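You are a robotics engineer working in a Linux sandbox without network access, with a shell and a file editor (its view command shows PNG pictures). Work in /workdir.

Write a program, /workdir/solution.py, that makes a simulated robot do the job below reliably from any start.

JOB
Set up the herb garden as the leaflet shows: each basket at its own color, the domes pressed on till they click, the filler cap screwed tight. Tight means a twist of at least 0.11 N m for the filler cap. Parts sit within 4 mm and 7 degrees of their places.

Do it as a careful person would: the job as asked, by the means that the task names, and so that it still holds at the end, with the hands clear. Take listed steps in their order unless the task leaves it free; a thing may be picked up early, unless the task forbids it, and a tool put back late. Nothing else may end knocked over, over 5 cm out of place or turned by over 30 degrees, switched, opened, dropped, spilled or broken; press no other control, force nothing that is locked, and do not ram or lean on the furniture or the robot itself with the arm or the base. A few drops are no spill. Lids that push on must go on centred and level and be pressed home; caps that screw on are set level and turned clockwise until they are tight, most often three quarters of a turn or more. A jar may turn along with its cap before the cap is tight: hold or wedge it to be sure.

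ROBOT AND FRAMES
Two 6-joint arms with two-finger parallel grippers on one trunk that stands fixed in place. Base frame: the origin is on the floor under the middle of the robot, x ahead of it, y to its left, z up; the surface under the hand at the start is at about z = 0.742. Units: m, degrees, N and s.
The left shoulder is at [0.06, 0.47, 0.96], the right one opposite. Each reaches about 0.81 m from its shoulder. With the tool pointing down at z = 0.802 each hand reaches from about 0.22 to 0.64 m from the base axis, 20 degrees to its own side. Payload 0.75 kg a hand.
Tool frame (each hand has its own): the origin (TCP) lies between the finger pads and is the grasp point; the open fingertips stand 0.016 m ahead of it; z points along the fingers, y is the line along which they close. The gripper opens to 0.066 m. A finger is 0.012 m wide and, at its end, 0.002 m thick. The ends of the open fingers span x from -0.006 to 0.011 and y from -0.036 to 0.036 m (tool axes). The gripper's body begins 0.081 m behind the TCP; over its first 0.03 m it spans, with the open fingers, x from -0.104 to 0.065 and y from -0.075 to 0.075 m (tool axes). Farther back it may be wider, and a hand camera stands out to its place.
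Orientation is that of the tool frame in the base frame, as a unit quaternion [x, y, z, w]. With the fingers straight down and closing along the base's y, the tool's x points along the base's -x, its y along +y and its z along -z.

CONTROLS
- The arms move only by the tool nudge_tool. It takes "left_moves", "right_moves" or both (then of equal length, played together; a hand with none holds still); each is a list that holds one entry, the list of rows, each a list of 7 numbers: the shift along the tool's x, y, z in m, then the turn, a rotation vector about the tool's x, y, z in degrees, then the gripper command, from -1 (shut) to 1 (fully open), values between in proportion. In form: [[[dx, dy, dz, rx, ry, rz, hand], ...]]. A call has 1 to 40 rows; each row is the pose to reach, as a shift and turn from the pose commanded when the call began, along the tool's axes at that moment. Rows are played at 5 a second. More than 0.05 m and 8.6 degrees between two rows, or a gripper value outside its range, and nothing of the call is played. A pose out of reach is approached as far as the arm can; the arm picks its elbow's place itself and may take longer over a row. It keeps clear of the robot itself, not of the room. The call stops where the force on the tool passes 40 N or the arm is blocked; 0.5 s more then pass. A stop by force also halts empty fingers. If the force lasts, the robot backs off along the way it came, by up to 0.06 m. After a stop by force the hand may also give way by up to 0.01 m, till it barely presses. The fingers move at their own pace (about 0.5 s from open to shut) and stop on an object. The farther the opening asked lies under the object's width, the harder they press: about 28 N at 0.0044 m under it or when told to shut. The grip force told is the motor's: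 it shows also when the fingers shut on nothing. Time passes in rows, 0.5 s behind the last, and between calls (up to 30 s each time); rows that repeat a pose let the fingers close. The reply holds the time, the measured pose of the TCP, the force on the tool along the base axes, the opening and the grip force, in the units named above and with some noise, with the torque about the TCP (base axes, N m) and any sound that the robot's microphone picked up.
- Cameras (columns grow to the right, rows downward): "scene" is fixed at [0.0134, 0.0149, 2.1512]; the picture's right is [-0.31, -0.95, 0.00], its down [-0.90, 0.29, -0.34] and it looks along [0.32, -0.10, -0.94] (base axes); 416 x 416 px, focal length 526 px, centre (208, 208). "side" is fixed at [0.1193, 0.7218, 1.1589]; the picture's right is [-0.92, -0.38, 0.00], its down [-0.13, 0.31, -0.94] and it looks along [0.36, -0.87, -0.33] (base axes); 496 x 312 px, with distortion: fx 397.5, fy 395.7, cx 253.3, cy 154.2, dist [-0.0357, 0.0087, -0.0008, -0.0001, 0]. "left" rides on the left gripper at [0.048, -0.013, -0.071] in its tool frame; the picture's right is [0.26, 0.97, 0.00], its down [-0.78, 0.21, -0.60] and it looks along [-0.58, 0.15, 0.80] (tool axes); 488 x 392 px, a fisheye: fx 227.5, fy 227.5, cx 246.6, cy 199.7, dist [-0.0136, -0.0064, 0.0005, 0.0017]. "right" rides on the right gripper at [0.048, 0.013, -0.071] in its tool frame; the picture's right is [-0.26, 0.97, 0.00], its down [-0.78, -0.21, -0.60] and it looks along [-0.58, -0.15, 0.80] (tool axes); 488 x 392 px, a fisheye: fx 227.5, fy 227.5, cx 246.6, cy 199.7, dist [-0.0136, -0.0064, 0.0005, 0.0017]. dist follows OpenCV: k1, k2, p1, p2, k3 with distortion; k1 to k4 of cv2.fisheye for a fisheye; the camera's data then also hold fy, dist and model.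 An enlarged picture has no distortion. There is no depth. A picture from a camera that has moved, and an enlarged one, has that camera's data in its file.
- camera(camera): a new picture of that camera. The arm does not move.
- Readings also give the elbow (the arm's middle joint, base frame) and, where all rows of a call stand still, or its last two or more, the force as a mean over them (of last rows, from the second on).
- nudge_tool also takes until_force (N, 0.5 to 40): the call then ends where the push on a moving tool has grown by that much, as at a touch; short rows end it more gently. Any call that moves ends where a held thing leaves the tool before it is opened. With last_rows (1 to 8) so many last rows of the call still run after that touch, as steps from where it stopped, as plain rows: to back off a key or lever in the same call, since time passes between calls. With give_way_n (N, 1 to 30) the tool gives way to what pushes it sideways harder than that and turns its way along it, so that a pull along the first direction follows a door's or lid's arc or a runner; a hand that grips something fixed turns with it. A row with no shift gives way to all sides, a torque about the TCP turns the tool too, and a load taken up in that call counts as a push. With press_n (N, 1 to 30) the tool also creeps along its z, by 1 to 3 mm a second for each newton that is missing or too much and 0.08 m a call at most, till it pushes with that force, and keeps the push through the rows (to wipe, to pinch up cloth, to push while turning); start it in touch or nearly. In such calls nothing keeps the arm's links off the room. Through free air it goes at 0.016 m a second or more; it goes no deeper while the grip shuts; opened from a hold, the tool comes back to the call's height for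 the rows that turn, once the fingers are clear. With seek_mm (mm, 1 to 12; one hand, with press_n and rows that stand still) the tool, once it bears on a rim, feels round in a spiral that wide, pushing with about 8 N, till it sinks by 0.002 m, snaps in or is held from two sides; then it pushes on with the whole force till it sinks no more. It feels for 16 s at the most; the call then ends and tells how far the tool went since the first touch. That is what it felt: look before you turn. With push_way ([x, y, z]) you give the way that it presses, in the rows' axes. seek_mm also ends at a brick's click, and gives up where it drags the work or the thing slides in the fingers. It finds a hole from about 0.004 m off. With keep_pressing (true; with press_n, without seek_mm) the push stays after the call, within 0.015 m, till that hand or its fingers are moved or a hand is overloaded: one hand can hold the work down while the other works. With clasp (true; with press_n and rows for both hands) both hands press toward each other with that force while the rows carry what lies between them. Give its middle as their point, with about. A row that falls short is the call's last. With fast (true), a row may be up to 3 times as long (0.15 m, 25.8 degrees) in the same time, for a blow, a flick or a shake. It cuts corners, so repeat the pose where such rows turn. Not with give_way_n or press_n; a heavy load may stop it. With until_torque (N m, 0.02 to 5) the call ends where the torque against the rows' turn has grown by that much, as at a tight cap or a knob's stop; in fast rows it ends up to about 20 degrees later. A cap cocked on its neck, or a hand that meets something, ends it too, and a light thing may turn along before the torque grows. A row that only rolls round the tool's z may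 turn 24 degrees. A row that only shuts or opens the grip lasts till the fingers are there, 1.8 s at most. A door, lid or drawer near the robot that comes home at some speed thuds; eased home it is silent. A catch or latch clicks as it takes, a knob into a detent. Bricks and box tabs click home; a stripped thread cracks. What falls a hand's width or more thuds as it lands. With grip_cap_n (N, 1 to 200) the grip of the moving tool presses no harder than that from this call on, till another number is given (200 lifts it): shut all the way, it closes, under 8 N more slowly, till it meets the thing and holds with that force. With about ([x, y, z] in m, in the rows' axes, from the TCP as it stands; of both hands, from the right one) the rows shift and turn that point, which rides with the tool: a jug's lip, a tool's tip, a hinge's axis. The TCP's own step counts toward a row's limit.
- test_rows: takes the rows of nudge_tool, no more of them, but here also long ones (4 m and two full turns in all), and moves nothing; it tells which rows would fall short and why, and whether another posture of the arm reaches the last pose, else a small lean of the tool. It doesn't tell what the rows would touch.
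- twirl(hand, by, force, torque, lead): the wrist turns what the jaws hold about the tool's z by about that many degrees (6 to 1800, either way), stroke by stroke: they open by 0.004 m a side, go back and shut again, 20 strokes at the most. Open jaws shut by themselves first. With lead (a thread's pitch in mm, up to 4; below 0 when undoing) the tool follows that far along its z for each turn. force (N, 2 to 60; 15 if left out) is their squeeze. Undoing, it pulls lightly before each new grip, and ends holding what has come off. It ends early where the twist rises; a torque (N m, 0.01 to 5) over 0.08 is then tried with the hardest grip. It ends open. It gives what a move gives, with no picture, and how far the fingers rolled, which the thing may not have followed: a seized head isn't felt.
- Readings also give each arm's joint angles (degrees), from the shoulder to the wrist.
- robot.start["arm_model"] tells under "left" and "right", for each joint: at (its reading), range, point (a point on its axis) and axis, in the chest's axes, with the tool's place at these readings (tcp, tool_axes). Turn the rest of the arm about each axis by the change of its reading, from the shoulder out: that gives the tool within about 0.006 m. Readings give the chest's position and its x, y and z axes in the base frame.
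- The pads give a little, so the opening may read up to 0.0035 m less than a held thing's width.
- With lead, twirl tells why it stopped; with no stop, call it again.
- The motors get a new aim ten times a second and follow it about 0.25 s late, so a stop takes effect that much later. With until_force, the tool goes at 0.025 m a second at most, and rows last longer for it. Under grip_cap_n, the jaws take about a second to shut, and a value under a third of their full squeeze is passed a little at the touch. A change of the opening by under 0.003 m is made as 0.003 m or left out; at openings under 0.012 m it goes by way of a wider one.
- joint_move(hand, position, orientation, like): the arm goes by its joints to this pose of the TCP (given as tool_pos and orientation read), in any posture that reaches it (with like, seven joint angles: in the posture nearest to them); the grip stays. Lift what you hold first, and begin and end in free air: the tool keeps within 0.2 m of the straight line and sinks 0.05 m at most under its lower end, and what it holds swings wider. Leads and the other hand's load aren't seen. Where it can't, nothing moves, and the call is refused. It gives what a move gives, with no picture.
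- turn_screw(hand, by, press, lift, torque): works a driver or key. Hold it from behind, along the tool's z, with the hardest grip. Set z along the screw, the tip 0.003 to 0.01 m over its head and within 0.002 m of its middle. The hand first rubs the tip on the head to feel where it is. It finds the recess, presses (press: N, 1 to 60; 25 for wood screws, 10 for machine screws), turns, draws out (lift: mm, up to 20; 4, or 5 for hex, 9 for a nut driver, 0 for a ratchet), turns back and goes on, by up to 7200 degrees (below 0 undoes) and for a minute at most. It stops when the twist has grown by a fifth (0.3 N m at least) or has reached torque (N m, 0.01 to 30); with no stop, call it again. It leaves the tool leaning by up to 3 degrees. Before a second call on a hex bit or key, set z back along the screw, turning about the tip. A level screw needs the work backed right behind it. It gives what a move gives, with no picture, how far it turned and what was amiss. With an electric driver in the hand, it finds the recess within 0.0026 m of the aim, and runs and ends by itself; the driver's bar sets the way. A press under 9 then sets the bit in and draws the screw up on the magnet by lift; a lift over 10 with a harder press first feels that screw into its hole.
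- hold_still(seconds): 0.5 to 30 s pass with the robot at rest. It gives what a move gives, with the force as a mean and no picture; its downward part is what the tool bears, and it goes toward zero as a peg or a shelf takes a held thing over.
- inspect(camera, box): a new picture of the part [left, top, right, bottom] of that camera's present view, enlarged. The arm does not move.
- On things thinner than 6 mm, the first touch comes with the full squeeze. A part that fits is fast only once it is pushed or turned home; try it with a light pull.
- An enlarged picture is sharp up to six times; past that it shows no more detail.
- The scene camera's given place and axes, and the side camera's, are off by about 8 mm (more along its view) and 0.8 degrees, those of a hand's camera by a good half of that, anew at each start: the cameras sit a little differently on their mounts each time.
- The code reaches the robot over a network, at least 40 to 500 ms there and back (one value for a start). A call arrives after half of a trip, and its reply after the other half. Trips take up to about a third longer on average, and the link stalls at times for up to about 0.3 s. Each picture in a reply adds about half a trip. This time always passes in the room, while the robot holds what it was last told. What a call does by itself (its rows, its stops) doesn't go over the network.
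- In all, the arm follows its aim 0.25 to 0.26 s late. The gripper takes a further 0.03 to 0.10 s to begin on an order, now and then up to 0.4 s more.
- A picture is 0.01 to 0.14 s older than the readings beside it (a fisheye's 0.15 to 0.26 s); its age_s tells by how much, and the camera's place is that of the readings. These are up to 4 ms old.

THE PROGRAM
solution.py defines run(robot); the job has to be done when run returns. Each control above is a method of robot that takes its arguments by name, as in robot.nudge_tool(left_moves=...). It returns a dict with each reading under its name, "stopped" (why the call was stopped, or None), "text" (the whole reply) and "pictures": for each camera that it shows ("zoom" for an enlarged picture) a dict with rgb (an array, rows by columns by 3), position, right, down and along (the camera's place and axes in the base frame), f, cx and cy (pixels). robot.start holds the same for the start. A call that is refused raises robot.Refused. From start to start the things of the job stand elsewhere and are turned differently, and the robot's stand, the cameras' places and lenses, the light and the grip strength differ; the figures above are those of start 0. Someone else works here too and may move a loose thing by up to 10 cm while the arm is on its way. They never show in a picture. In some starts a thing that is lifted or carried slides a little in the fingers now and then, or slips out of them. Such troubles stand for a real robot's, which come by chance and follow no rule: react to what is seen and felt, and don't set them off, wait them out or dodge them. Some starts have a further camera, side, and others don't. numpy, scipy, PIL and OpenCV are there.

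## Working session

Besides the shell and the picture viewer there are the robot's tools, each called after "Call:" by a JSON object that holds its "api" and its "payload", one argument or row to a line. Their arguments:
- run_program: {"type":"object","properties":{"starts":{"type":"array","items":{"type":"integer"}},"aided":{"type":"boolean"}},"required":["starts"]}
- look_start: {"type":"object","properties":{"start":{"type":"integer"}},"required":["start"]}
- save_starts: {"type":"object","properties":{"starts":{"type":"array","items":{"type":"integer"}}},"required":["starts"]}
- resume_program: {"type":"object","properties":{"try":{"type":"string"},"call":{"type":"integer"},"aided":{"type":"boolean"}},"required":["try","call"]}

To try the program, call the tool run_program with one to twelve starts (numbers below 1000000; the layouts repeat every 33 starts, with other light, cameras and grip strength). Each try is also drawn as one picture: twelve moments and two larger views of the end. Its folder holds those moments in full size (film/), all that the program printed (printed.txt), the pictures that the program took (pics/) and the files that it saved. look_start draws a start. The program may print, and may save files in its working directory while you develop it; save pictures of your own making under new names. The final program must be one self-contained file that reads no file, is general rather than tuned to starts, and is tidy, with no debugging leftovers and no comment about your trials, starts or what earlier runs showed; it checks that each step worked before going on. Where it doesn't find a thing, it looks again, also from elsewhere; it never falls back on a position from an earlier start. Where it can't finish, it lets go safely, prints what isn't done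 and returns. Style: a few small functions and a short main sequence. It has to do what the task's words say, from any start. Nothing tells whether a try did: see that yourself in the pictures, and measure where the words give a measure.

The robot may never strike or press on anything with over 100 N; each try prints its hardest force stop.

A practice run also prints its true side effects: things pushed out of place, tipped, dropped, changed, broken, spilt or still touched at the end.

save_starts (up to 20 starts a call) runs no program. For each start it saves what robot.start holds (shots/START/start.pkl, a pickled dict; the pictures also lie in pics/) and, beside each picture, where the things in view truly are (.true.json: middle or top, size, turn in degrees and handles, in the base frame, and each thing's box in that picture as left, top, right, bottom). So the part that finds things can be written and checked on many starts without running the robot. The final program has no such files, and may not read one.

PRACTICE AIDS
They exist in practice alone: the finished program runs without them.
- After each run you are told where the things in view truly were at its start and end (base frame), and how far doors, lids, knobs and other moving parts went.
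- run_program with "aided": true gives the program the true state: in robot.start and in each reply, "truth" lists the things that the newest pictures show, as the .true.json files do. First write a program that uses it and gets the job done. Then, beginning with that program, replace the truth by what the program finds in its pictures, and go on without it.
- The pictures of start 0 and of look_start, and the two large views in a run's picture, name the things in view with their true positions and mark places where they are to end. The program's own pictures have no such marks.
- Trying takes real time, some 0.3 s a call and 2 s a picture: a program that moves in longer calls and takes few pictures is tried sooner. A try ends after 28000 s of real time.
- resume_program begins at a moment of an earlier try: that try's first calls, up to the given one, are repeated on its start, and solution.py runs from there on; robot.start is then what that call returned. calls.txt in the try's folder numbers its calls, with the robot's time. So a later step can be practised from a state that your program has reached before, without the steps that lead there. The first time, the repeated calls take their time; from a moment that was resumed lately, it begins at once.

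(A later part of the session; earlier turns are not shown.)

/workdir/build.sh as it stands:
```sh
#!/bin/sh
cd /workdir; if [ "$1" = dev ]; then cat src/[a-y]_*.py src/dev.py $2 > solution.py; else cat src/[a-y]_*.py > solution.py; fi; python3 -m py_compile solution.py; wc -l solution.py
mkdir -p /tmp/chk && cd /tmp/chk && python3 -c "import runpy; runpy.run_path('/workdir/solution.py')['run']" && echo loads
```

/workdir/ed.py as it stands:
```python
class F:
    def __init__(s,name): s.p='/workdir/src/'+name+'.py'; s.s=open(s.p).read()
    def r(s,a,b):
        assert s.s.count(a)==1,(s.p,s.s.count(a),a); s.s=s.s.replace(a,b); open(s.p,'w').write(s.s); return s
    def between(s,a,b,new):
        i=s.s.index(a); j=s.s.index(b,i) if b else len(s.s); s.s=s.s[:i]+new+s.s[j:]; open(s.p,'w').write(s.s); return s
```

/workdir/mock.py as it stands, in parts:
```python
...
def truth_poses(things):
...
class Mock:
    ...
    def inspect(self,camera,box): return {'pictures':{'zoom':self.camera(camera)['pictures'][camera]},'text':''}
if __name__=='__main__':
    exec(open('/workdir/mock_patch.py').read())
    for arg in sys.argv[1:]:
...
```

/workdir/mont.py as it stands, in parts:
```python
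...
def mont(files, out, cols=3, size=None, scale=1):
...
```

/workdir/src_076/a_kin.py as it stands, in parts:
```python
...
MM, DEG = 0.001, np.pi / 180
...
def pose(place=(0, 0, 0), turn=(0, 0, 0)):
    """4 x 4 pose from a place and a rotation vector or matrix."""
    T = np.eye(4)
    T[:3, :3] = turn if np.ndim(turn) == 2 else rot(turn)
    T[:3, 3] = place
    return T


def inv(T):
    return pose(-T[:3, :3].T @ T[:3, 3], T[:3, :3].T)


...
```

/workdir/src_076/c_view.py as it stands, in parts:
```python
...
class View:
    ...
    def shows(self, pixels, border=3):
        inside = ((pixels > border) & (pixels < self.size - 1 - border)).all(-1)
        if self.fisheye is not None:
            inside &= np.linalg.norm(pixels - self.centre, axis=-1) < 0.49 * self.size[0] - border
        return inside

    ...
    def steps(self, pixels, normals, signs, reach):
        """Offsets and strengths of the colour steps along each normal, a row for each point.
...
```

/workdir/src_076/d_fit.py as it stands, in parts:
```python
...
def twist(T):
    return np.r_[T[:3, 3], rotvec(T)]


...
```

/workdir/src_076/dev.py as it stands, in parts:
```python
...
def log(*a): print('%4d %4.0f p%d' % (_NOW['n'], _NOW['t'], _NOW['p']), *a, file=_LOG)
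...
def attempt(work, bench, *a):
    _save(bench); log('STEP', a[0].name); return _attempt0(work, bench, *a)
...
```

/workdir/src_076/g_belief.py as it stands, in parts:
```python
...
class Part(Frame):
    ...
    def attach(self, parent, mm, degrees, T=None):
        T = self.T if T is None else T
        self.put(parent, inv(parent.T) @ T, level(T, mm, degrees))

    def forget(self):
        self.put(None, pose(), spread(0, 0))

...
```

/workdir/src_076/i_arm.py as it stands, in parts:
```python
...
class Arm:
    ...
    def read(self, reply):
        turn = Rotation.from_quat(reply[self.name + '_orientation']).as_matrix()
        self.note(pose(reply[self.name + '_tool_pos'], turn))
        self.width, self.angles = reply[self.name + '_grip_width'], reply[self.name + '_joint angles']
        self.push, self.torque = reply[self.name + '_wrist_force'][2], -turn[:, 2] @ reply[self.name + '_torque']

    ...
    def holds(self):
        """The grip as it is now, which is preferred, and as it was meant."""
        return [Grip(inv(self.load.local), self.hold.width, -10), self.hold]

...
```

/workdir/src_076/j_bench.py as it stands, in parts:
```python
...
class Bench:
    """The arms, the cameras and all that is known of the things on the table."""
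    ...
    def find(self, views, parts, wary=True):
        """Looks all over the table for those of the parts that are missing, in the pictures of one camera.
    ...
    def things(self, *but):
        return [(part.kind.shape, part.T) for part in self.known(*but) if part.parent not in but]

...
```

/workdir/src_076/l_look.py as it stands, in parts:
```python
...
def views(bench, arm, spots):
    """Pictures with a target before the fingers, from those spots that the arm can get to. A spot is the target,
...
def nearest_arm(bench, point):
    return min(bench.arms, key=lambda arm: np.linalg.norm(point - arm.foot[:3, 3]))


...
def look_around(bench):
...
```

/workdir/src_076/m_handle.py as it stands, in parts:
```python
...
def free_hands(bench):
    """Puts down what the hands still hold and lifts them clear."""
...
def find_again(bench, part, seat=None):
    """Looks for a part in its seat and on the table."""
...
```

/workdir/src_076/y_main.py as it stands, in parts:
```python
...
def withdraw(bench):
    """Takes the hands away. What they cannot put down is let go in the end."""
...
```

```bash
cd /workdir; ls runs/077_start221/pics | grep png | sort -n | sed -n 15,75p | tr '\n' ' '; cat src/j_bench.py
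```

```text
023_left.png 025_left.png 028_left.png 030_left.png 034_right.png 037_right.png 041_right.png 043_right.png 046_right.png 051_right.png 056_scene.png 057_zoom.png 058_scene.png 059_zoom.png 060_zoom.png 061_zoom.png 062_zoom.png 063_zoom.png 064_zoom.png 065_zoom.png 066_zoom.png 069_right.png 072_right.png 076_right.png 078_right.png 081_right.png 083_right.png 085_right.png 091_right.png 093_right.png 097_right.png 102_scene.png 103_zoom.png 104_scene.png 105_zoom.png 106_zoom.png 107_zoom.png 108_zoom.png 109_zoom.png 110_zoom.png 111_zoom.png 112_zoom.png 113_scene.png 114_zoom.png 116_right.png 119_right.png 121_right.png 124_right.png 126_right.png 128_right.png 131_right.png 133_right.png 137_left.png 139_left.png 141_left.png 143_left.png 146_left.png 148_left.png 152_right.png 154_right.png 156_right.png 

# ---------------------------------------------------------------- the work place

BASKETS = ('blue', 'green', 'orange', 'purple', 'yellow')


class Bench:
    """The arms, the cameras and all that is known of the things on the table."""

    def __init__(self, robot):
        self.link, self.belief = link, belief = Link(robot), Belief()
        self.table = Frame(belief, None, pose(0.742 * Z), spread((0, 0, 8), (0.1, 0.1, 0)))
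        self.scene = Camera(link, 'scene', belief, None, View(robot.start['pictures']['scene'], None).given,
                            spread((6, 6, 12), 0.6))
        self.arms = [Arm(link, name, belief) for name in ('left', 'right')]
        self.parts, self.top, self.clutter = [], np.zeros(CELLS, np.uint8), np.zeros(CELLS, bool)
        self.blocked, self.struck = [(BASE_PLATE, pose(-0.05 * Z))], []
        self.leaflet, self.tank = self.add('leaflet', LEAFLET, 'white'), self.add('tank', TANK, 'white')
        self.deck, self.lamp = self.add('deck', DECK, 'dark'), self.add('lamp', LAMP, 'white')
        self.post = self.add('post', POST, 'grey')
        self.baskets = {colour: self.add(colour + ' basket', BASKET, colour) for colour in BASKETS}
        self.cap, self.pump = self.add('filler cap', CAP, 'blue'), self.add('pump', PUMP, 'dark')
        self.sponges = [self.add('sponge', SPONGE, 'brown') for _ in HOLES]
        self.domes = [self.add('dome', DOME, 'clear') for _ in HOLES]
        for arm in self.arms:
            view, fingers = View(robot.start['pictures'][arm.name], arm.camera), finger_shape(round(arm.width / MM))
            self.accept(Fit(view, arm.tool, lambda T: fingers.edges, inv(arm.mount), self.doubt(view, arm.tool)))

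    def add(self, name, kind, colour):
        self.parts.append(Part(self.belief, name, kind, colour))
        return self.parts[-1]

    def other(self, arm):
        return self.arms[1 - self.arms.index(arm)]

    def known(self, *but):
        return [part for part in self.parts if part.located and part not in but]

    def squash(self, part):
        """How a soft part is pressed flat by the fingers that hold it."""
        for arm in self.arms:
            if arm.load is part and part.kind.soft:
                across, share = part.local[1, :3], np.clip(1 - (arm.width + 0.7 * MM) / arm.hold.width, 0, 0.25)
                return pose(turn=np.eye(3) - share * np.outer(across, across))
        return pose()

    def edges(self, view, part, T):
        """The edge points of a part that can be seen when T is its pose in the camera."""
        shape, T = part.kind.shape, T @ self.squash(part)
        eye = np.linalg.inv(T)[:3, 3]
        edges = shape.seen_from(eye)
        edges = edges[view.shows(view.project(apply(T, edges[:, :3])))]
        screens = [(other.kind.shape, inv(other.T) @ view.T @ T, -0.3 * MM) for other in self.known(part)]
        screens += [(shape, pose(), -0.15 * MM), (view.camera.fingers, view.camera.local @ view.aim @ T, 0.8 * MM)]
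        screens += [(gripper_shape(round(arm.width / MM)), inv(arm.tool.T) @ view.T @ T, MM)
                    for arm in self.arms if arm.camera is not view.camera]
        for screen, U, margin in screens:
            edges = edges[~screen.hides(apply(U, edges[:, :3]), apply(U, eye), margin)]
        return turned(self.squash(part), edges)

    def doubt(self, view, frame):
        """Covariance of a frame's pose in the camera."""
        H = frame.slope_in(view.camera)
        return H @ self.belief.cov @ H.T + spread(0.3, 0.2)

    def fit(self, view, part):
        return Fit(view, part, lambda T: self.edges(view, part, T), inv(view.T) @ part.T, self.doubt(view, part))

    def accept(self, fit, least=0.55):
        if fit.share > least:
            step = twist(inv(fit.frame.T) @ fit.view.T @ fit.T)
            trust = np.linalg.inv(np.eye(6) + fit.info @ slack(fit.T, fit.middle))
            self.belief.update(fit.frame.slope_in(fit.view.camera), trust @ fit.info, trust @ (fit.pull + fit.info @ step))
        return fit.share > least

    def observe(self, view, part):
        """Follows a part in a picture. Where its outline fits poorly, it may have slid in the fingers or,
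        which takes more to believe, been knocked."""
        fit, sure = self.fit(view, part), 0.6 if part.colour == 'clear' and part.parent is self.table else 0.71
        held = part.parent is view.camera.parent
        if fit.count > 25 and fit.share < (0.96 if held else 0.87):
            jolt = part.jolt() + spread((held and fit.share < 0.87) * part.kind.lengthwise * Z, 0)
            other = wide_fit(view, part, lambda T: self.edges(view, part, T), self.doubt(view, part) + jolt, 10)
            margin = 0.03 + (0 if held else 3 * np.exp(-2 * max(other.merit, -3)))
            if other.count > 25 and other.share > sure and other.merit > fit.merit + margin:
                part.loosen(jolt)
                fit = other
        jump = np.linalg.norm(apply(view.T @ fit.T, fit.middle) - apply(part.T, fit.middle))
        return self.accept(fit, min(0.55 + 0.05 * jump / MM, sure)) and fit.count >= 20

    def orient(self, view, parts):
        """Finds a group of parts all at once, where the group's pose in the camera is far from sure."""
        def edges_at(T):
            return np.vstack([turned(U, self.edges(view, part, T @ U)) for part, U in layout])
        layout, cov = [(part, inv(parts[0].T) @ part.T) for part in parts], self.belief.cov.copy()
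        found = self.accept(wide_fit(view, parts[0], edges_at, self.doubt(view, parts[0]), 40), 0.6)
        self.belief.cov += 0.03 * (cov - self.belief.cov)
        return found

    def trial(self, views, part, wary, score, T, aslant=0.1):
        """Tries a part at a pose on the table. Returns what that is worth, the fit and what was tried."""
        part.attach(self.table, (4, 4, 0.1), (0.1, 0.1, 5), self.table.T @ T)
        fit = self.fit(best_view(views, part), part)
        surprise = part.surprise(wary) + 0.3 * covers(self.clutter, part.middle)
        part.forget()
        return (fit.share > 0.5) * (score + fit.share - surprise), fit, score, T, aslant

    def perch(self, views, part, T):
        """The pose near T, if one shows, at which a fallen part lies aslant on other things."""
        for mm, degrees in ((20, 14), (10, 7), (5, 3)):
            part.attach(self.table, mm, degrees, T)
            view = best_view(views, part)
            fit = wide_fit(view, part, lambda U: self.edges(view, part, U), self.doubt(view, part), 2 * mm)
            T = view.T @ fit.T
        part.forget()
        return [(0.45, inv(self.table.T) @ T, 10)] if fit.share > 0.8 and fit.count > 40 else []

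    def find(self, views, parts, wary=True):
        """Looks all over the table for those of the parts that are missing, in the pictures of one camera.
        A wary search takes only what shows plainly. A part that was lost may have toppled."""
        def rank(trial):
            return trial[0] + (trial[0] > 0.9 and part.lost_at is not None) * max(trial[1].merit + 1, 0)
        chart, found = TableMap(views, self), []
        for part in [part for part in parts if not part.located]:
            rests = part.kind.rests[:1 if part.lost_at is None else None]
            candidates = sum((chart.candidates(part, rest)[:6] for rest in rests), [])
            if part.landing is not None:
                for T in [part.landing] + [self.table.T @ raised(T, 0.02) for _, T in candidates[:2]]:
                    candidates += self.perch(views, part, T)
            trials = [self.trial(views, part, wary, *candidate) for candidate in candidates]
            worth, fit, score, T, aslant = max(trials, key=rank, default=(0,) * 5)
            if trials and fit.share < 0.85 and not part.kind.round:
                trials += [self.trial(views, part, wary, score - 0.15, pose(T[:3, 3]) @ U @ pose(turn=T[:3, :3]), aslant)
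                           for U in turns(18)]
                worth, fit, score, T, aslant = max(trials, key=rank)
            if worth > 0.9 and fit.share > wary * (0.62 if part.landing is None else 0.75):
                part.attach(self.table, 0, 0, fit.view.T @ fit.T)
                found.append((fit, T, aslant))
        for fit, T, aslant in found:
            fit.frame.attach(self.table, (100, 100, aslant), (aslant, aslant, 20), self.table.T @ T)
            self.accept(fit, 0)

    def overview(self):
        """Enlarged pictures of the whole table from the scene camera."""
        whole = self.scene.shoot()
        ground = whole.pixels([(x, y, 0.74) for x in np.linspace(0.25, 0.7, 5) for y in np.linspace(-0.6, 0.45, 10)])
        middles = np.unique(np.clip(np.round(4 * ground / whole.size), 1, 3), axis=0) * whole.size / 4
        return [self.scene.zoom(middle, whole.size[0] / 4) for middle in middles]

    def map_table(self, views):
        """Notes where things show that are not of the kit, and the rest of the table's top."""
        chart = TableMap(views, self)
        self.clutter = chart.seen & ~chart.bare & ~ndimage.binary_dilation(chart.shadows(self.things()), iterations=5)
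        self.top = chart.top * ~ndimage.binary_opening(self.clutter, np.ones((9, 9)))

    def room(self, points, things):
        """How far points are from the table, the robot's base plate and these shapes at their poses."""
        gaps = np.minimum(points[..., 2] - self.table.T[2, 3], BASE_PLATE.distance(points) - 0.005)
        low, high = points.reshape(-1, 3).min(0) - 0.03, points.reshape(-1, 3).max(0) + 0.03
        for shape, T in things:
            corners = apply(T, shape.corners())
            if (corners.max(0) > low).all() and (corners.min(0) < high).all():
                gaps = np.minimum(gaps, shape.distance(apply(inv(T), points)))
        return gaps

    def things(self, *but):
        return [(part.kind.shape, part.T) for part in self.known(*but) if part.parent not in but]

    def hand_room(self, tools, width, things):
        """Room around the gripper at these poses. More is asked for the farther from the fingertips,
        and an overlap counts threefold."""
        dots = gripper_dots(width)
        gaps = self.room(spread_out(tools, dots), things)
        return (np.minimum(gaps, 3 * gaps) - 0.04 * (TIP[2] - dots[:, 2])).min(-1)


def best_view(views, part):
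    return max(views, key=lambda view: view.margin(apply(part.T, part.kind.shape.corners())))


def slack(T, middle):
    """What a single picture cannot tell of a part whose pose in the camera is T, about the middle of what it shows."""
    sight = apply(T, middle)
    far, A = np.linalg.norm(sight), carry(pose(middle, T[:3, :3].T @ rot(cross(Z, unit(sight)))))
    return A @ spread((0.1 + 0.4 * far, 0.1 + 0.4 * far, 2 * far + 6 * far ** 2), (1.2 * far, 1.2 * far, 0.2 * far)) @ A.T


def turned(T, edges):
    return np.column_stack([apply(T, edges[:, :3]), edges[:, 3:6] @ T[:3, :3].T, edges[:, 6:9] @ T[:3, :3].T, edges[:, 9]])


def spread_out(poses, points):
    return points @ poses[..., :3, :3].swapaxes(-1, -2) + poses[..., None, :3, 3]
```

```bash
cd /workdir && cat > t.py <<'E'
import cv2,mont,glob
ims=[]
for n in '081 083 085 091 093 097 103 116 119 121 124 126'.split():
    f=glob.glob(f'runs/077_start221/pics/{n}_*.png')[0]; im=cv2.imread(f)
    im=cv2.resize(im[20:280,90:410] if 'zoom' not in f else im,(400,325),interpolation=cv2.INTER_CUBIC); cv2.putText(im,n,(3,16),0,.6,(0,0,255),2); ims.append(im)
mont.mont(ims,'v/a.png',4)
E
python3 t.py; sed -n 55,100p runs/077_start221/calls.txt | tr '\n' ';'
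```

```text
55 115.0 s camera;56 116.8 s nudge_tool;57 118.5 s nudge_tool;58 118.7 s camera;59 120.7 s nudge_tool;60 122.6 s nudge_tool;61 122.8 s camera;62 128.8 s nudge_tool;63 128.9 s camera;64 131.1 s nudge_tool;65 131.3 s camera;66 133.1 s nudge_tool;67 133.3 s camera;68 135.1 s nudge_tool;69 135.3 s camera;70 137.3 s nudge_tool;71 139.0 s nudge_tool;72 140.7 s nudge_tool;73 142.4 s nudge_tool;74 142.5 s camera;75 144.5 s nudge_tool;76 144.7 s camera;77 146.7 s nudge_tool;78 148.6 s nudge_tool;79 148.8 s camera;80 150.9 s nudge_tool;81 151.9 s joint_move;82 160.4 s nudge_tool;83 160.6 s camera;84 160.9 s inspect;85 161.4 s camera;86 161.7 s inspect;87 162.0 s inspect;88 162.2 s inspect;89 162.5 s inspect;90 162.8 s inspect;91 163.1 s inspect;92 163.3 s inspect;93 163.6 s inspect;94 164.5 s camera;95 164.8 s inspect;96 170.5 s nudge_tool;97 170.6 s camera;98 174.2 s nudge_tool;99 174.4 s camera;100 180.4 s nudge_tool;
```

View /workdir/v/a.png

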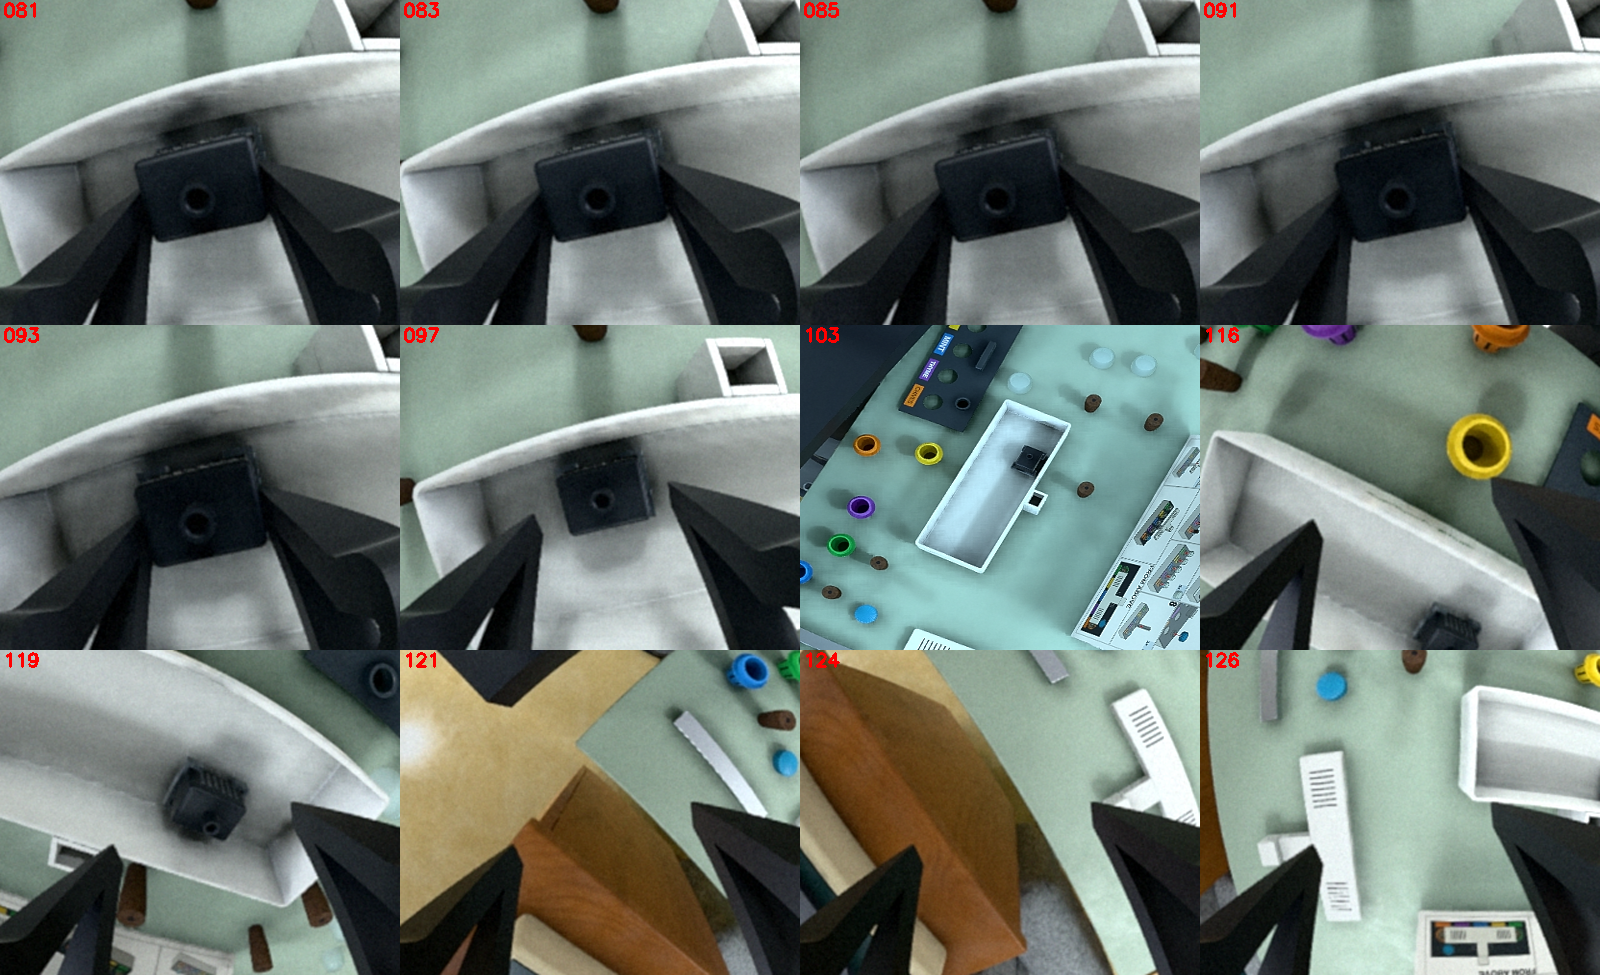

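```bash
cd /workdir && python3 - <<'E'
import glob,collections,numpy as np
S=collections.defaultdict(list)
for f in sorted(sum((glob.glob(f'runs/0{n}_*/dev.txt') for n in (57,58,60,64)),[])):
    part=None; st=0
    for l in open(f):
        w=l.split()
        if w[3]=='STEP': part=' '.join(w[4:]); st=0
        elif w[3]=='FALL': st=1
        elif st==1 and w[3]=='fit' and part in ('pump','deck','filler cap','post','lamp') and (' '+part+' ') in l:
            v=l.split(part)[1].split(); S[part].append((float(v[0]),int(v[1]))); st=0
for p,v in S.items():
    v=np.array(v); print(p,len(v),'share',np.sort(v[:,0])[[0,1,2,3,5,10,len(v)//2]],'count',np.sort(v[:,1])[[0,1,len(v)//2]])
E
cat > t2.py <<'E'
import sys; sys.argv=sys.argv[:1]
exec(open('mock.py').read().split("if __name__")[0]); exec(open('mock_patch.py').read())
import collections
travel=lambda *a:0; call_up=lambda *a:0; N=[0]
def _sh(a): N[0]+=1
Arm.shoot=_sh; C=collections.defaultdict(collections.Counter)
for i in range(33):
    LAYOUT=i%33; R=Mock(i); TR=truth_poses(LAY.things(LAYOUT)); SHIFT=pose()
    b=Bench(R); b.find(0,b.parts)
    for p,s in list(steps(b)):
        for where in ('table','seat')[p.parent is not b.table:]:
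            if where=='seat': p.attach(s.holder,1,1,s.T)
            N[0]=0; shows(b,p); C[p.name.split()[-1],where][N[0]]+=1
for k,v in C.items(): print(k,dict(sorted(v.items())))
E
python3 t2.py; cat src/d_fit.py
```

```text
pump 48 share [0.81 0.82 0.85 0.87 0.88 0.9  0.95] count [49. 60. 86.]
deck 48 share [0.78 0.8  0.81 0.82 0.83 0.86 0.9 ] count [109. 111. 174.]
filler cap 48 share [0.36 0.92 0.93 0.93 0.93 0.96 0.97] count [52. 52. 61.]
post 47 share [0.76 0.78 0.81 0.85 0.89 0.9  0.94] count [51. 71. 93.]
lamp 47 share [0.91 0.92 0.92 0.93 0.96 0.97 0.99] count [ 76.  79. 198.]
('pump', 'table') {0: 20, 1: 9, 2: 4}
('pump', 'seat') {0: 33}
('deck', 'table') {0: 14, 1: 18, 2: 1}
('deck', 'seat') {3: 99}
('cap', 'table') {0: 20, 1: 8, 2: 5}
('cap', 'seat') {3: 66}
('basket', 'table') {0: 110, 1: 49, 2: 6}
('basket', 'seat') {0: 6, 1: 25, 2: 42, 3: 92}
('sponge', 'table') {0: 69, 1: 51, 2: 32, 3: 13}
('sponge', 'seat') {0: 1, 1: 53, 2: 28, 3: 83}
('dome', 'table') {0: 5, 1: 22, 2: 80, 3: 58}
('dome', 'seat') {3: 165}
('post', 'table') {0: 22, 1: 6, 2: 5}
('post', 'seat') {3: 33}
('lamp', 'table') {2: 7, 3: 26}
('lamp', 'seat') {3: 33}


# ---------------------------------------------------------------- fitting outlines

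def twist(T):
    return np.r_[T[:3, 3], rotvec(T)]


def moved(T, step):
    """The pose T after a small shift and turn along its own axes."""
    return T @ pose(step[:3], step[3:])


def carry(T):
    """Takes a small shift and turn in T's axes into those of the frame that T is given in."""
    A = np.zeros((6, 6))
    A[:3, :3] = A[3:, 3:] = T[:3, :3]
    A[:3, 3:] = np.cross(T[:3, 3], T[:3, :3].T).T
    return A


def spread(mm, degrees):
    """Covariance of a pose from its standard deviations."""
    return np.diag(np.r_[np.broadcast_to(mm, 3) * MM, np.broadcast_to(degrees, 3) * DEG] ** 2)


def slopes(view, points, normals, T):
    """How far each edge point moves along its normal, in pixels, for each small change of T."""
    local = apply(T, points)
    shifts = view.project(local[:, None] + 1e-5 * T[:3, :3].T) - view.project(local)[:, None]
    linear = (shifts * normals[:, None]).sum(2) / 1e-5
    return np.hstack([linear, np.cross(points, linear)])


def search(view, edges, T, cov):
    """The pose within the spread cov around T at which most edge points lie on a colour step."""
    edges = edges[::len(edges) // 150 + 1]
    pixels, normals = view.outline(edges, T)
    root = np.linalg.cholesky(cov + 1e-14 * np.eye(6))
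    J = slopes(view, edges[:, :3], normals, T) @ root
    reach = int(np.clip(3.5 * np.linalg.norm(J, axis=1).max() + 3, 4, 70))
    offsets, strengths = view.steps(pixels, normals, edges[:, 9], reach)
    marks = np.sqrt(np.clip((strengths - 0.5) / 4, 0, 1)).astype(np.float32)
    _, sizes, axes = np.linalg.svd(J / np.sqrt(len(J)), full_matrices=False)
    rows, rng = np.arange(len(edges)), np.random.default_rng(0)
    best, width, count = np.zeros((1, 6)), np.inf, 3000
    for blur in np.maximum(sizes[0] / np.array([5, 8, 14, 25, 50]), 0.7):
        soft = np.minimum(cv2.GaussianBlur(marks, (0, 1), 2 * blur) * 5 * blur, 1)
        soft = soft - 0.5 * np.minimum(cv2.GaussianBlur(marks, (0, 1), 8 * blur) * 5 * blur, 1)
        noise = rng.standard_normal((count, len(sizes))) * np.minimum(width / (sizes + 1e-9), 1.2 if count > 1500 else 0.4)
        tries = np.vstack([best, best[rng.integers(len(best), size=count)] + noise @ axes])
        columns = np.clip((2 * tries @ J.T + marks.shape[1] / 2).astype(int), 0, marks.shape[1] - 1)
        scores = soft[rows, columns].mean(1) - 0.004 * (tries ** 2).sum(1)
        best, width, count = tries[np.argsort(-scores)[:30]], blur, 1000
    return moved(T, root @ best[0])


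def stretches(pixels, normals):
    """How much of the outline each edge point stands for; edges that fall together count once."""
    gaps = pixels - pixels[:, None]
    in_line = (np.abs((gaps * normals[:, None]).sum(2)) < 1.5) & (np.abs(normals @ normals.T) > 0.9)
    return 1 / (in_line * np.exp(-(gaps ** 2).sum(2) / 128)).sum(1)


class Fit:
    """Pose T of a part in a camera, found from a guess with the spread cov.

    share is the part of its outline that was found; edges that are faint or lost in glare are hardly missed. merit
    ranks fits of one part in one picture. info is the inverse covariance that the picture alone gives, pull the step
    from T to the picture's own best pose, times info.
    """

    def __init__(self, view, frame, edges_at, guess, cov):
        self.view, self.frame, self.T = view, frame, guess
        self.share, self.merit, self.count, self.middle = 0.0, -np.inf, 0, np.zeros(3)
        edges = edges_at(guess)
        if len(edges) < 8:
            return
        T, prior = search(view, edges, guess, cov), np.linalg.inv(cov + 1e-14 * np.eye(6))
        for reach in (3, 2, 1.2):
            edges = edges_at(T)
            if len(edges) < 8:
                return
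            pixels, normals = view.outline(edges, T)
            J = slopes(view, edges[:, :3], normals, T)
            grain = np.hypot(0.45, 0.2 * MM * np.linalg.norm(J[:, :3], axis=1))
            offsets, strengths = view.steps(pixels, normals, edges[:, 9], 3 * reach * grain.max())
            rows, step = np.arange(len(edges)), np.zeros(6)
            for _ in range(3):
                gaps = (offsets - (J @ step)[:, None]) / grain[:, None]
                pick = (np.minimum(strengths, 7) * np.exp(-0.25 * (gaps / reach) ** 2)).argmax(1)
                gap, clear = gaps[rows, pick], np.clip(strengths[rows, pick] - 0.5, 0, 1)
                weights = clear / (1 + (gap / reach) ** 2) ** 2 / grain ** 2 * min(0.5, 40 / len(edges))
                info, pull = J.T @ (J * weights[:, None]), J.T @ (weights * offsets[rows, pick])
                step = np.linalg.solve(info + prior, pull + prior @ twist(inv(T) @ guess))
            T = moved(T, step)
        self.T, self.info, self.pull, self.count = T, info, pull - info @ step, len(edges)
        self.pixels, self.middle, self.found = pixels, edges[:, :3].mean(0), clear * (np.abs(gap) < 2)
        faint, glaring = np.abs(edges[:, 9]) > 1, view.sample(pixels).min(1) > 240
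        lengths = stretches(pixels, normals) * np.maximum(self.found, np.select([faint, glaring], [0.01, 0.2], 1))
        hits = np.sqrt(np.clip((strengths[rows, pick] - 0.5) / 4, 1e-6, 1)) * np.exp(-(gap / 1.7) ** 2)
        self.share, self.merit = self.found @ lengths / lengths.sum(), np.log(hits @ lengths / np.sqrt(lengths.sum()) + 1e-9)


def wide_fit(view, frame, edges_at, cov, tries):
    """The best fit from several starts within a spread that is too wide for one; a far one has less merit."""
    def worth(fit):
        off = twist(inv(guess) @ fit.T)
        return fit.merit - 0.05 * np.sqrt(off @ np.linalg.solve(cov, off))
    guess = inv(view.T) @ frame.T
    edges = edges_at(guess)
    fits = [Fit(view, frame, lambda T: edges[::len(edges) // 300 + 1], moved(guess, step * (k > 0)), cov)
            for k, step in enumerate(np.random.default_rng(0).multivariate_normal(np.zeros(6), cov * tries / 40, tries))]
    fit = Fit(view, frame, edges_at, max(fits, key=worth).T, cov / 16)
    fit.merit = worth(fit)
    return fit
```

```bash
cd /workdir && diff -rq src src_076; cat > t.py <<'E'
from ed import F
F('l_look').r("""    pictures = views(bench, nearest_arm(bench, part.middle), [(part.middle, heading, 35, 0.09) for heading in (-35, 0, 35)])
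""","""    spots = [(part.middle, heading, *posture) for posture in ((35, 0.09), (5, 0.09), (-15, 0.11), (0, 0.16))
             for heading in (-35, 0, 35)]
    pictures = islice(views(bench, nearest_arm(bench, part.middle), spots), 3)
""")
E
python3 t.py; python3 t2.py; cat > x9.py <<'E'

def _run(robot):
    bench = Bench(robot)
    try:
        look_around(bench)
        part, seat = next(steps(bench)); attempt(install, bench, part, seat)
        for k in range(3):
            free_hands(bench)
            if k == 0: part.attach(seat.holder, (1.5, 1.5, 3), 3)
            if k == 1: part.forget()
            if k == 2: part.attach(seat.holder, 0.7, 1.5, seat.T @ pose(2 * MM * Z, 7 * DEG * X))
            try: find_again(bench, part, seat); log('CHECK', k, seat.holds(part), (twist(inv(seat.T) @ part.T) / _U6).round(1))
            except Trouble as t: log('CHECK', k, t)
    except Trouble as t: print('Stopped', t)
    withdraw(bench)
E
./build.sh dev x9.py
```

```text
('pump', 'table') {3: 33}
('pump', 'seat') {3: 33}
('deck', 'table') {3: 33}
('deck', 'seat') {3: 99}
('cap', 'table') {3: 33}
('cap', 'seat') {3: 66}
('basket', 'table') {2: 1, 3: 164}
('basket', 'seat') {3: 165}
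('sponge', 'table') {3: 165}
('sponge', 'seat') {3: 165}
('dome', 'table') {3: 165}
('dome', 'seat') {3: 165}
('post', 'table') {2: 1, 3: 32}
('post', 'seat') {3: 33}
('lamp', 'table') {3: 33}
('lamp', 'seat') {3: 33}
2300 solution.py
loads
```

Call:
{"api": "run_program", "payload": {
  "starts": [221,201,207,209]
}}

```text
start 221: the program ran to its end; ended at 181 s after 104 calls; force stops 0; side effects: none; picture: runs/078_start221/film.png
truly, at the start (base frame, m): herb garden tank middle [0.447, -0.083, 0.765], turned -82.0 degrees; garden pump middle [0.351, -0.522, 0.755], turned 154.0 degrees; herb garden deck middle [0.251, 0.113, 0.747], turned -79.0 degrees; green pod basket middle [0.311, -0.303, 0.757], turned -65.0 degrees; peat sponge middle [0.565, 0.152, 0.76], turned -76.0 degrees; yellow pod basket middle [0.319, -0.091, 0.757], turned -149.0 degrees; peat sponge middle [0.469, 0.13, 0.76], turned 78.0 degrees; blue pod basket middle [0.288, -0.377, 0.757], turned -149.0 degrees; peat sponge middle [0.55, -0.014, 0.76], turned 112.0 degrees; purple pod basket middle [0.295, -0.23, 0.757], turned 63.0 degrees; peat sponge middle [0.377, -0.297, 0.76], turned -107.0 degrees; orange pod basket middle [0.233, -0.131, 0.757], turned -76.0 degrees; peat sponge middle [0.35, -0.378, 0.76], turned 114.0 degrees; lamp post middle [0.371, -0.462, 0.74], turned -82.0 degrees; grow lamp middle [0.603, -0.396, 0.747], turned -169.0 degrees; filler cap middle [0.41, -0.381, 0.74], turned 44.0 degrees
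truly, at the end (base frame, m): herb garden tank middle [0.447, -0.083, 0.765], turned -82.0 degrees; garden pump middle [0.448, -0.012, 0.761], turned -82.0 degrees; herb garden deck middle [0.251, 0.113, 0.747], turned -79.0 degrees; green pod basket middle [0.311, -0.303, 0.757], turned -65.0 degrees; peat sponge middle [0.565, 0.152, 0.76], turned -76.0 degrees; yellow pod basket middle [0.319, -0.091, 0.757], turned -149.0 degrees; peat sponge middle [0.469, 0.13, 0.76], turned 78.0 degrees; blue pod basket middle [0.288, -0.377, 0.757], turned -149.0 degrees; peat sponge middle [0.55, -0.014, 0.76], turned 112.0 degrees; purple pod basket middle [0.295, -0.23, 0.757], turned 63.0 degrees; peat sponge middle [0.377, -0.297, 0.76], turned -107.0 degrees; orange pod basket middle [0.233, -0.131, 0.757], turned -76.0 degrees; peat sponge middle [0.35, -0.378, 0.76], turned 114.0 degrees; lamp post middle [0.371, -0.462, 0.74], turned -82.0 degrees; grow lamp middle [0.603, -0.396, 0.747], turned -169.0 degrees; filler cap middle [0.41, -0.381, 0.74], turned 44.0 degrees

start 201: the program ran to its end; ended at 174 s after 117 calls; force stops 0; side effects: none; picture: runs/078_start201/film.png
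truly, at the start (base frame, m): herb garden tank middle [0.475, -0.034, 0.779], turned 94.0 degrees; garden pump middle [0.449, -0.25, 0.769], turned -60.0 degrees; herb garden deck middle [0.285, 0.178, 0.761], turned -79.0 degrees; green pod basket middle [0.411, -0.324, 0.771], turned -53.0 degrees; peat sponge middle [0.363, -0.052, 0.774], turned -79.0 degrees; yellow pod basket middle [0.282, -0.027, 0.771], turned 74.0 degrees; peat sponge middle [0.618, -0.061, 0.774], turned 114.0 degrees; blue pod basket middle [0.428, -0.396, 0.771], turned 174.0 degrees; peat sponge middle [0.349, -0.119, 0.774], turned 6.0 degrees; purple pod basket middle [0.377, -0.167, 0.771], turned -86.0 degrees; peat sponge middle [0.329, -0.284, 0.774], turned 7.0 degrees; orange pod basket middle [0.314, -0.216, 0.771], turned -82.0 degrees; peat sponge middle [0.47, -0.447, 0.774], turned -80.0 degrees; lamp post middle [0.356, -0.458, 0.754], turned -84.0 degrees; grow lamp middle [0.665, -0.346, 0.761], turned -56.0 degrees; filler cap middle [0.492, -0.369, 0.754], turned -167.0 degrees
truly, at the end (base frame, m): herb garden tank middle [0.475, -0.034, 0.779], turned 94.0 degrees; garden pump middle [0.47, -0.104, 0.775], turned -86.0 degrees; herb garden deck middle [0.285, 0.178, 0.761], turned -79.0 degrees; green pod basket middle [0.411, -0.324, 0.771], turned -53.0 degrees; peat sponge middle [0.363, -0.052, 0.774], turned -79.0 degrees; yellow pod basket middle [0.282, -0.027, 0.771], turned 74.0 degrees; peat sponge middle [0.618, -0.061, 0.774], turned 114.0 degrees; blue pod basket middle [0.428, -0.396, 0.771], turned 174.0 degrees; peat sponge middle [0.349, -0.119, 0.774], turned 6.0 degrees; purple pod basket middle [0.377, -0.167, 0.771], turned -86.0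 degrees; peat sponge middle [0.329, -0.284, 0.774], turned 7.0 degrees; orange pod basket middle [0.314, -0.216, 0.771], turned -82.0 degrees; peat sponge middle [0.47, -0.447, 0.774], turned -80.0 degrees; lamp post middle [0.356, -0.458, 0.754], turned -84.0 degrees; grow lamp middle [0.665, -0.346, 0.761], turned -56.0 degrees; filler cap middle [0.492, -0.369, 0.754], turned -167.0 degrees
pump: it is not where it was

start 207: the program ran to its end; ended at 181 s after 110 calls; force stops 0; side effects: none; picture: runs/078_start207/film.png
truly, at the start (base frame, m): herb garden tank middle [0.492, -0.246, 0.776], turned -100.0 degrees; garden pump middle [0.635, -0.3, 0.766], turned 8.0 degrees; herb garden deck middle [0.365, 0.052, 0.759], turned -102.0 degrees; green pod basket middle [0.33, -0.404, 0.768], turned -109.0 degrees; peat sponge middle [0.556, -0.015, 0.771], turned -40.0 degrees; yellow pod basket middle [0.348, -0.181, 0.768], turned -6.0 degrees; peat sponge middle [0.606, -0.193, 0.771], turned 68.0 degrees; blue pod basket middle [0.344, -0.482, 0.768], turned -1.0 degrees; peat sponge middle [0.47, -0.427, 0.771], turned 83.0 degrees; purple pod basket middle [0.375, -0.255, 0.768], turned -81.0 degrees; peat sponge middle [0.63, -0.376, 0.771], turned -72.0 degrees; orange pod basket middle [0.282, -0.288, 0.768], turned -158.0 degrees; peat sponge middle [0.339, -0.343, 0.771], turned -98.0 degrees; lamp post middle [0.304, -0.625, 0.751], turned -79.0 degrees; grow lamp middle [0.558, -0.603, 0.759], turned 150.0 degrees; filler cap middle [0.414, -0.501, 0.752], turned -91.0 degrees
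truly, at the end (base frame, m): herb garden tank middle [0.492, -0.246, 0.776], turned -100.0 degrees; garden pump middle [0.515, -0.18, 0.772], turned -100.0 degrees; herb garden deck middle [0.365, 0.052, 0.759], turned -102.0 degrees; green pod basket middle [0.33, -0.404, 0.768], turned -109.0 degrees; peat sponge middle [0.556, -0.015, 0.771], turned -40.0 degrees; yellow pod basket middle [0.348, -0.181, 0.768], turned -6.0 degrees; peat sponge middle [0.606, -0.193, 0.771], turned 68.0 degrees; blue pod basket middle [0.344, -0.482, 0.768], turned -1.0 degrees; peat sponge middle [0.47, -0.427, 0.771], turned 83.0 degrees; purple pod basket middle [0.375, -0.255, 0.768], turned -81.0 degrees; peat sponge middle [0.63, -0.376, 0.771], turned -72.0 degrees; orange pod basket middle [0.282, -0.288, 0.768], turned -158.0 degrees; peat sponge middle [0.339, -0.343, 0.771], turned -98.0 degrees; lamp post middle [0.304, -0.625, 0.751], turned -79.0 degrees; grow lamp middle [0.558, -0.603, 0.759], turned 150.0 degrees; filler cap middle [0.414, -0.501, 0.752], turned -91.0 degrees

start 209: the program ran to its end; ended at 210 s after 117 calls; force stops 0; side effects: none; picture: runs/078_start209/film.png
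truly, at the start (base frame, m): herb garden tank middle [0.548, 0.122, 0.765], turned -79.0 degrees; garden pump middle [0.388, -0.085, 0.755], turned -74.0 degrees; herb garden deck middle [0.276, 0.302, 0.747], turned -86.0 degrees; green pod basket middle [0.387, -0.25, 0.757], turned -78.0 degrees; peat sponge middle [0.445, -0.097, 0.76], turned -144.0 degrees; yellow pod basket middle [0.299, 0.083, 0.757], turned -139.0 degrees; peat sponge middle [0.379, 0.066, 0.76], turned -106.0 degrees; blue pod basket middle [0.387, -0.16, 0.757], turned -96.0 degrees; peat sponge middle [0.525, -0.068, 0.76], turned 164.0 degrees; purple pod basket middle [0.311, -0.116, 0.757], turned -116.0 degrees; peat sponge middle [0.584, -0.079, 0.76], turned 146.0 degrees; orange pod basket middle [0.31, 0.016, 0.757], turned -76.0 degrees; peat sponge middle [0.33, -0.191, 0.76], turned 131.0 degrees; lamp post middle [0.383, -0.36, 0.74], turned -57.0 degrees; grow lamp middle [0.647, -0.284, 0.747], turned 162.0 degrees; filler cap middle [0.499, -0.154, 0.74], turned 95.0 degrees
truly, at the end (base frame, m): herb garden tank middle [0.548, 0.122, 0.765], turned -79.0 degrees; garden pump middle [0.545, 0.194, 0.761], turned 101.0 degrees; herb garden deck middle [0.276, 0.302, 0.747], turned -86.0 degrees; green pod basket middle [0.387, -0.25, 0.757], turned -78.0 degrees; peat sponge middle [0.445, -0.097, 0.76], turned -144.0 degrees; yellow pod basket middle [0.299, 0.083, 0.757], turned -139.0 degrees; peat sponge middle [0.379, 0.066, 0.76], turned -106.0 degrees; blue pod basket middle [0.387, -0.16, 0.757], turned -96.0 degrees; peat sponge middle [0.525, -0.068, 0.76], turned 164.0 degrees; purple pod basket middle [0.311, -0.116, 0.757], turned -116.0 degrees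; peat sponge middle [0.584, -0.079, 0.76], turned 146.0 degrees; orange pod basket middle [0.31, 0.016, 0.757], turned -76.0 degrees; peat sponge middle [0.33, -0.191, 0.76], turned 131.0 degrees; lamp post middle [0.383, -0.36, 0.74], turned -57.0 degrees; grow lamp middle [0.647, -0.284, 0.747], turned 162.0 degrees; filler cap middle [0.499, -0.154, 0.74], turned 95.0 degrees
```

```bash
cd /workdir && for s in 221 201 207 209; do echo == $s; sed -n '/ FALL /,$p' runs/078_start$s/dev.txt | grep -E "CHECK|TROUBLE|PLACED|fit (left|right) pump" | cut -c1-120; done
```

```text
== 221
  63  121 p29    fit right pump 0.91 86 m 1.40 [-1.  -0.3 -0.2 -0.2  0.5 -0.5]
  63  121 p29 PLACED pump [-0.8 -0.   0.   0.1 -0.  -0.2]
  67  128 p30    fit right pump 0.88 94 m 1.23 [ 1.4 -0.1 -0.2  0.2 -0.9  0. ]
  69  131 p31    fit right pump 0.90 84 m 1.14 [-0.6 -0.1 -0.5 -0.2  0.2 -0.2]
  71  134 p32    fit right pump 0.96 77 m 1.39 [ 0.1 -0.2 -0.1 -0.1  0.1  0.1]
  71  134 p32 CHECK 0 True [-0.1 -0.1 -0.7  0.1 -0.6 -0.3]
  89  153 p46    fit right pump 0.87 94 m 1.24 [ 0.2 -0.1 -0.1  0.  -0.2 -0. ]
  91  156 p47    fit right pump 0.88 84 m 1.20 [-0.3 -0.2 -0.3 -0.3 -0.1  0. ]
  93  159 p48    fit right pump 0.96 77 m 1.34 [-0.1 -0.2 -0.2 -0.1 -0.1  0.1]
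  93  159 p48 CHECK 1 True [-0.2 -0.1 -0.7 -0.3 -0.4  0. ]
  97  166 p49    fit right pump 0.82 94 m 1.09 [ 0.9 -0.1 -0.6 -5.8 -0.2 -0. ]
  99  169 p50    fit right pump 0.79 84 m 1.07 [-0.2  0.  -0.5 -0.1 -0.4 -0.1]
 101  172 p51    fit right pump 0.92 78 m 1.32 [-0.5 -0.4 -0.5 -0.3 -0.4  0. ]
 101  172 p51 CHECK 2 True [ 0.4 -0.   0.7  0.9 -0.8 -0.2]
== 201
  76  122 p40    fit right pump 0.87 56 m 1.36 [-0.1  0.6 -2.6  0.9 -0.4 -0.3]
  76  122 p40 PLACED pump [-0.1 -0.  -0.2  0.1 -0.  -0.3]
  80  127 p41    fit right pump 0.83 86 m 1.21 [ 0.1 -0.6 -1.3  0.3  0.2  0.4]
  82  130 p42    fit right pump 0.81 70 m 1.09 [-0.5 -0.   0.4 -0.2  0.  -0.1]
  84  132 p43    fit right pump 0.69 53 m 1.07 [-0.2  0.3 -0.2  0.   0.   0. ]
  84  132 p43 CHECK 0 True [-0.3 -0.5 -1.1  0.3  0.2 -0.1]
 102  148 p57    fit right pump 0.83 68 m 1.07 [ 0.3 -0.9 -2.4  0.2  0.   0.2]
 104  151 p58    fit right pump 0.74 70 m 1.13 [-0.5  0.   1.  -0.   0.2 -0.3]
 106  153 p59    fit right pump 0.66 54 m 1.07 [-0.2  0.1  0.2  0.1 -0.  -0. ]
 106  153 p59 CHECK 1 True [-0.3 -0.6 -1.4  0.2  0.2 -0.1]
 110  160 p60    fit right pump 0.74 94 m 1.06 [-0.1 -0.1 -0.9 -5.4 -1.1 -0.5]
 112  163 p61    fit right pump 0.62 72 m 0.82 [-0.9  0.4 -1.1 -0.1  0.7  0. ]
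 114  165 p62    fit right pump 0.78 55 m 1.11 [ 0.4  0.2 -0.8 -0.   0.1  0.1]
 114  165 p62 CHECK 2 True [-0.4  0.2  0.1  1.7 -0.1 -0.3]
== 207
  68  122 p32    fit right pump 0.95 70 m 1.44 [-1.5 -0.4 -3.  -0.4  0.7  0.1]
  68  122 p32 PLACED pump [ 0.9 -0.8 -1.   0.1  0.1  0.1]
  72  129 p33    fit right pump 0.85 94 m 1.36 [ 0.6 -0.2  1.3 -0.4 -0.6  0.6]
  74  132 p34    fit right pump 0.91 84 m 1.46 [-0.4 -0.2 -0.3 -0.1  0.1 -0. ]
  76  135 p35    fit right pump 0.94 76 m 1.44 [ 0.3 -0.2 -0.4 -0.2 -0.3 -0. ]
  76  135 p35 CHECK 0 True [ 1.2 -1.1 -0.4 -0.6 -0.6  0.6]
  95  153 p50    fit right pump 0.92 94 m 1.35 [ 1.2  0.7 -0.3  1.9 -0.4 -0.9]
  97  156 p51    fit right pump 0.91 94 m 1.46 [-0.2 -0.3 -0.  -0.3  0.2  0.2]
  99  159 p52    fit right pump 0.88 76 m 1.40 [-0.4  0.3 -0.2  0.1  0.3 -0.1]
  99  159 p52 CHECK 1 True [ 0.6  0.7 -0.7  1.7  0.  -0.8]
 103  166 p53    fit right pump 0.83 94 m 1.16 [ 1.5  1.3 -1.  -3.1  0.1 -1.2]
 105  169 p54    fit right pump 0.89 94 m 1.30 [-0.5 -0.1 -0.3 -0.2  0.2  0.2]
 107  172 p55    fit right pump 0.91 76 m 1.42 [-0.7  0.2  0.1 -0.2  0.1 -0.1]
 107  172 p55 CHECK 2 True [ 0.6  1.2  1.   3.5  0.5 -1.1]
== 209
  77  152 p33    fit left pump 0.99 87 m 1.59 [-0.6  0.1 -1.8  0.5 -0.3 -0.4]
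  77  152 p33 PLACED pump [-0.2 -0.2 -0.3  0.1 -0.1  0.7]
  81  159 p34    fit left pump 0.97 94 m 1.53 [-1.7 -0.2 -0.9 -0.4  1.8 -0.4]
  83  162 p35    fit left pump 0.88 94 m 1.49 [ 0.2 -0.1  0.3 -0.2 -0.3  0. ]
  85  164 p36    fit left pump 0.94 76 m 1.43 [ 0.2  0.2  0.3 -0.1 -0.3  0.1]
  85  164 p36 CHECK 0 True [-1.6 -0.3 -1.  -0.4  1.1  0.4]
 102  183 p49    fit left pump 0.98 94 m 1.56 [-2.1 -0.6 -1.3 -0.4  1.8 -0.1]
 104  186 p50    fit left pump 0.90 84 m 1.47 [ 0.2  0.2  0.2  0.  -0.6  0.1]
 106  188 p51    fit left pump 0.95 76 m 1.45 [ 0.1  0.3  0.3 -0.  -0.2  0.1]
 106  188 p51 CHECK 1 True [-1.6 -0.3 -1.  -0.4  1.   0.1]
 110  195 p52    fit left pump 0.94 102 m 1.47 [-1.4 -0.3 -0.5 -6.  -0.4 -0. ]
 112  198 p53    fit left pump 0.92 92 m 1.43 [ 0.4 -0.4 -0.5 -0.4 -0.2  0.2]
 114  201 p54    fit left pump 0.95 76 m 1.41 [ 0.3 -0.2 -0.6 -0.3  0.2 -0. ]
 114  201 p54 CHECK 2 True [-0.8 -0.3  0.6  0.6 -0.4  0.1]
```

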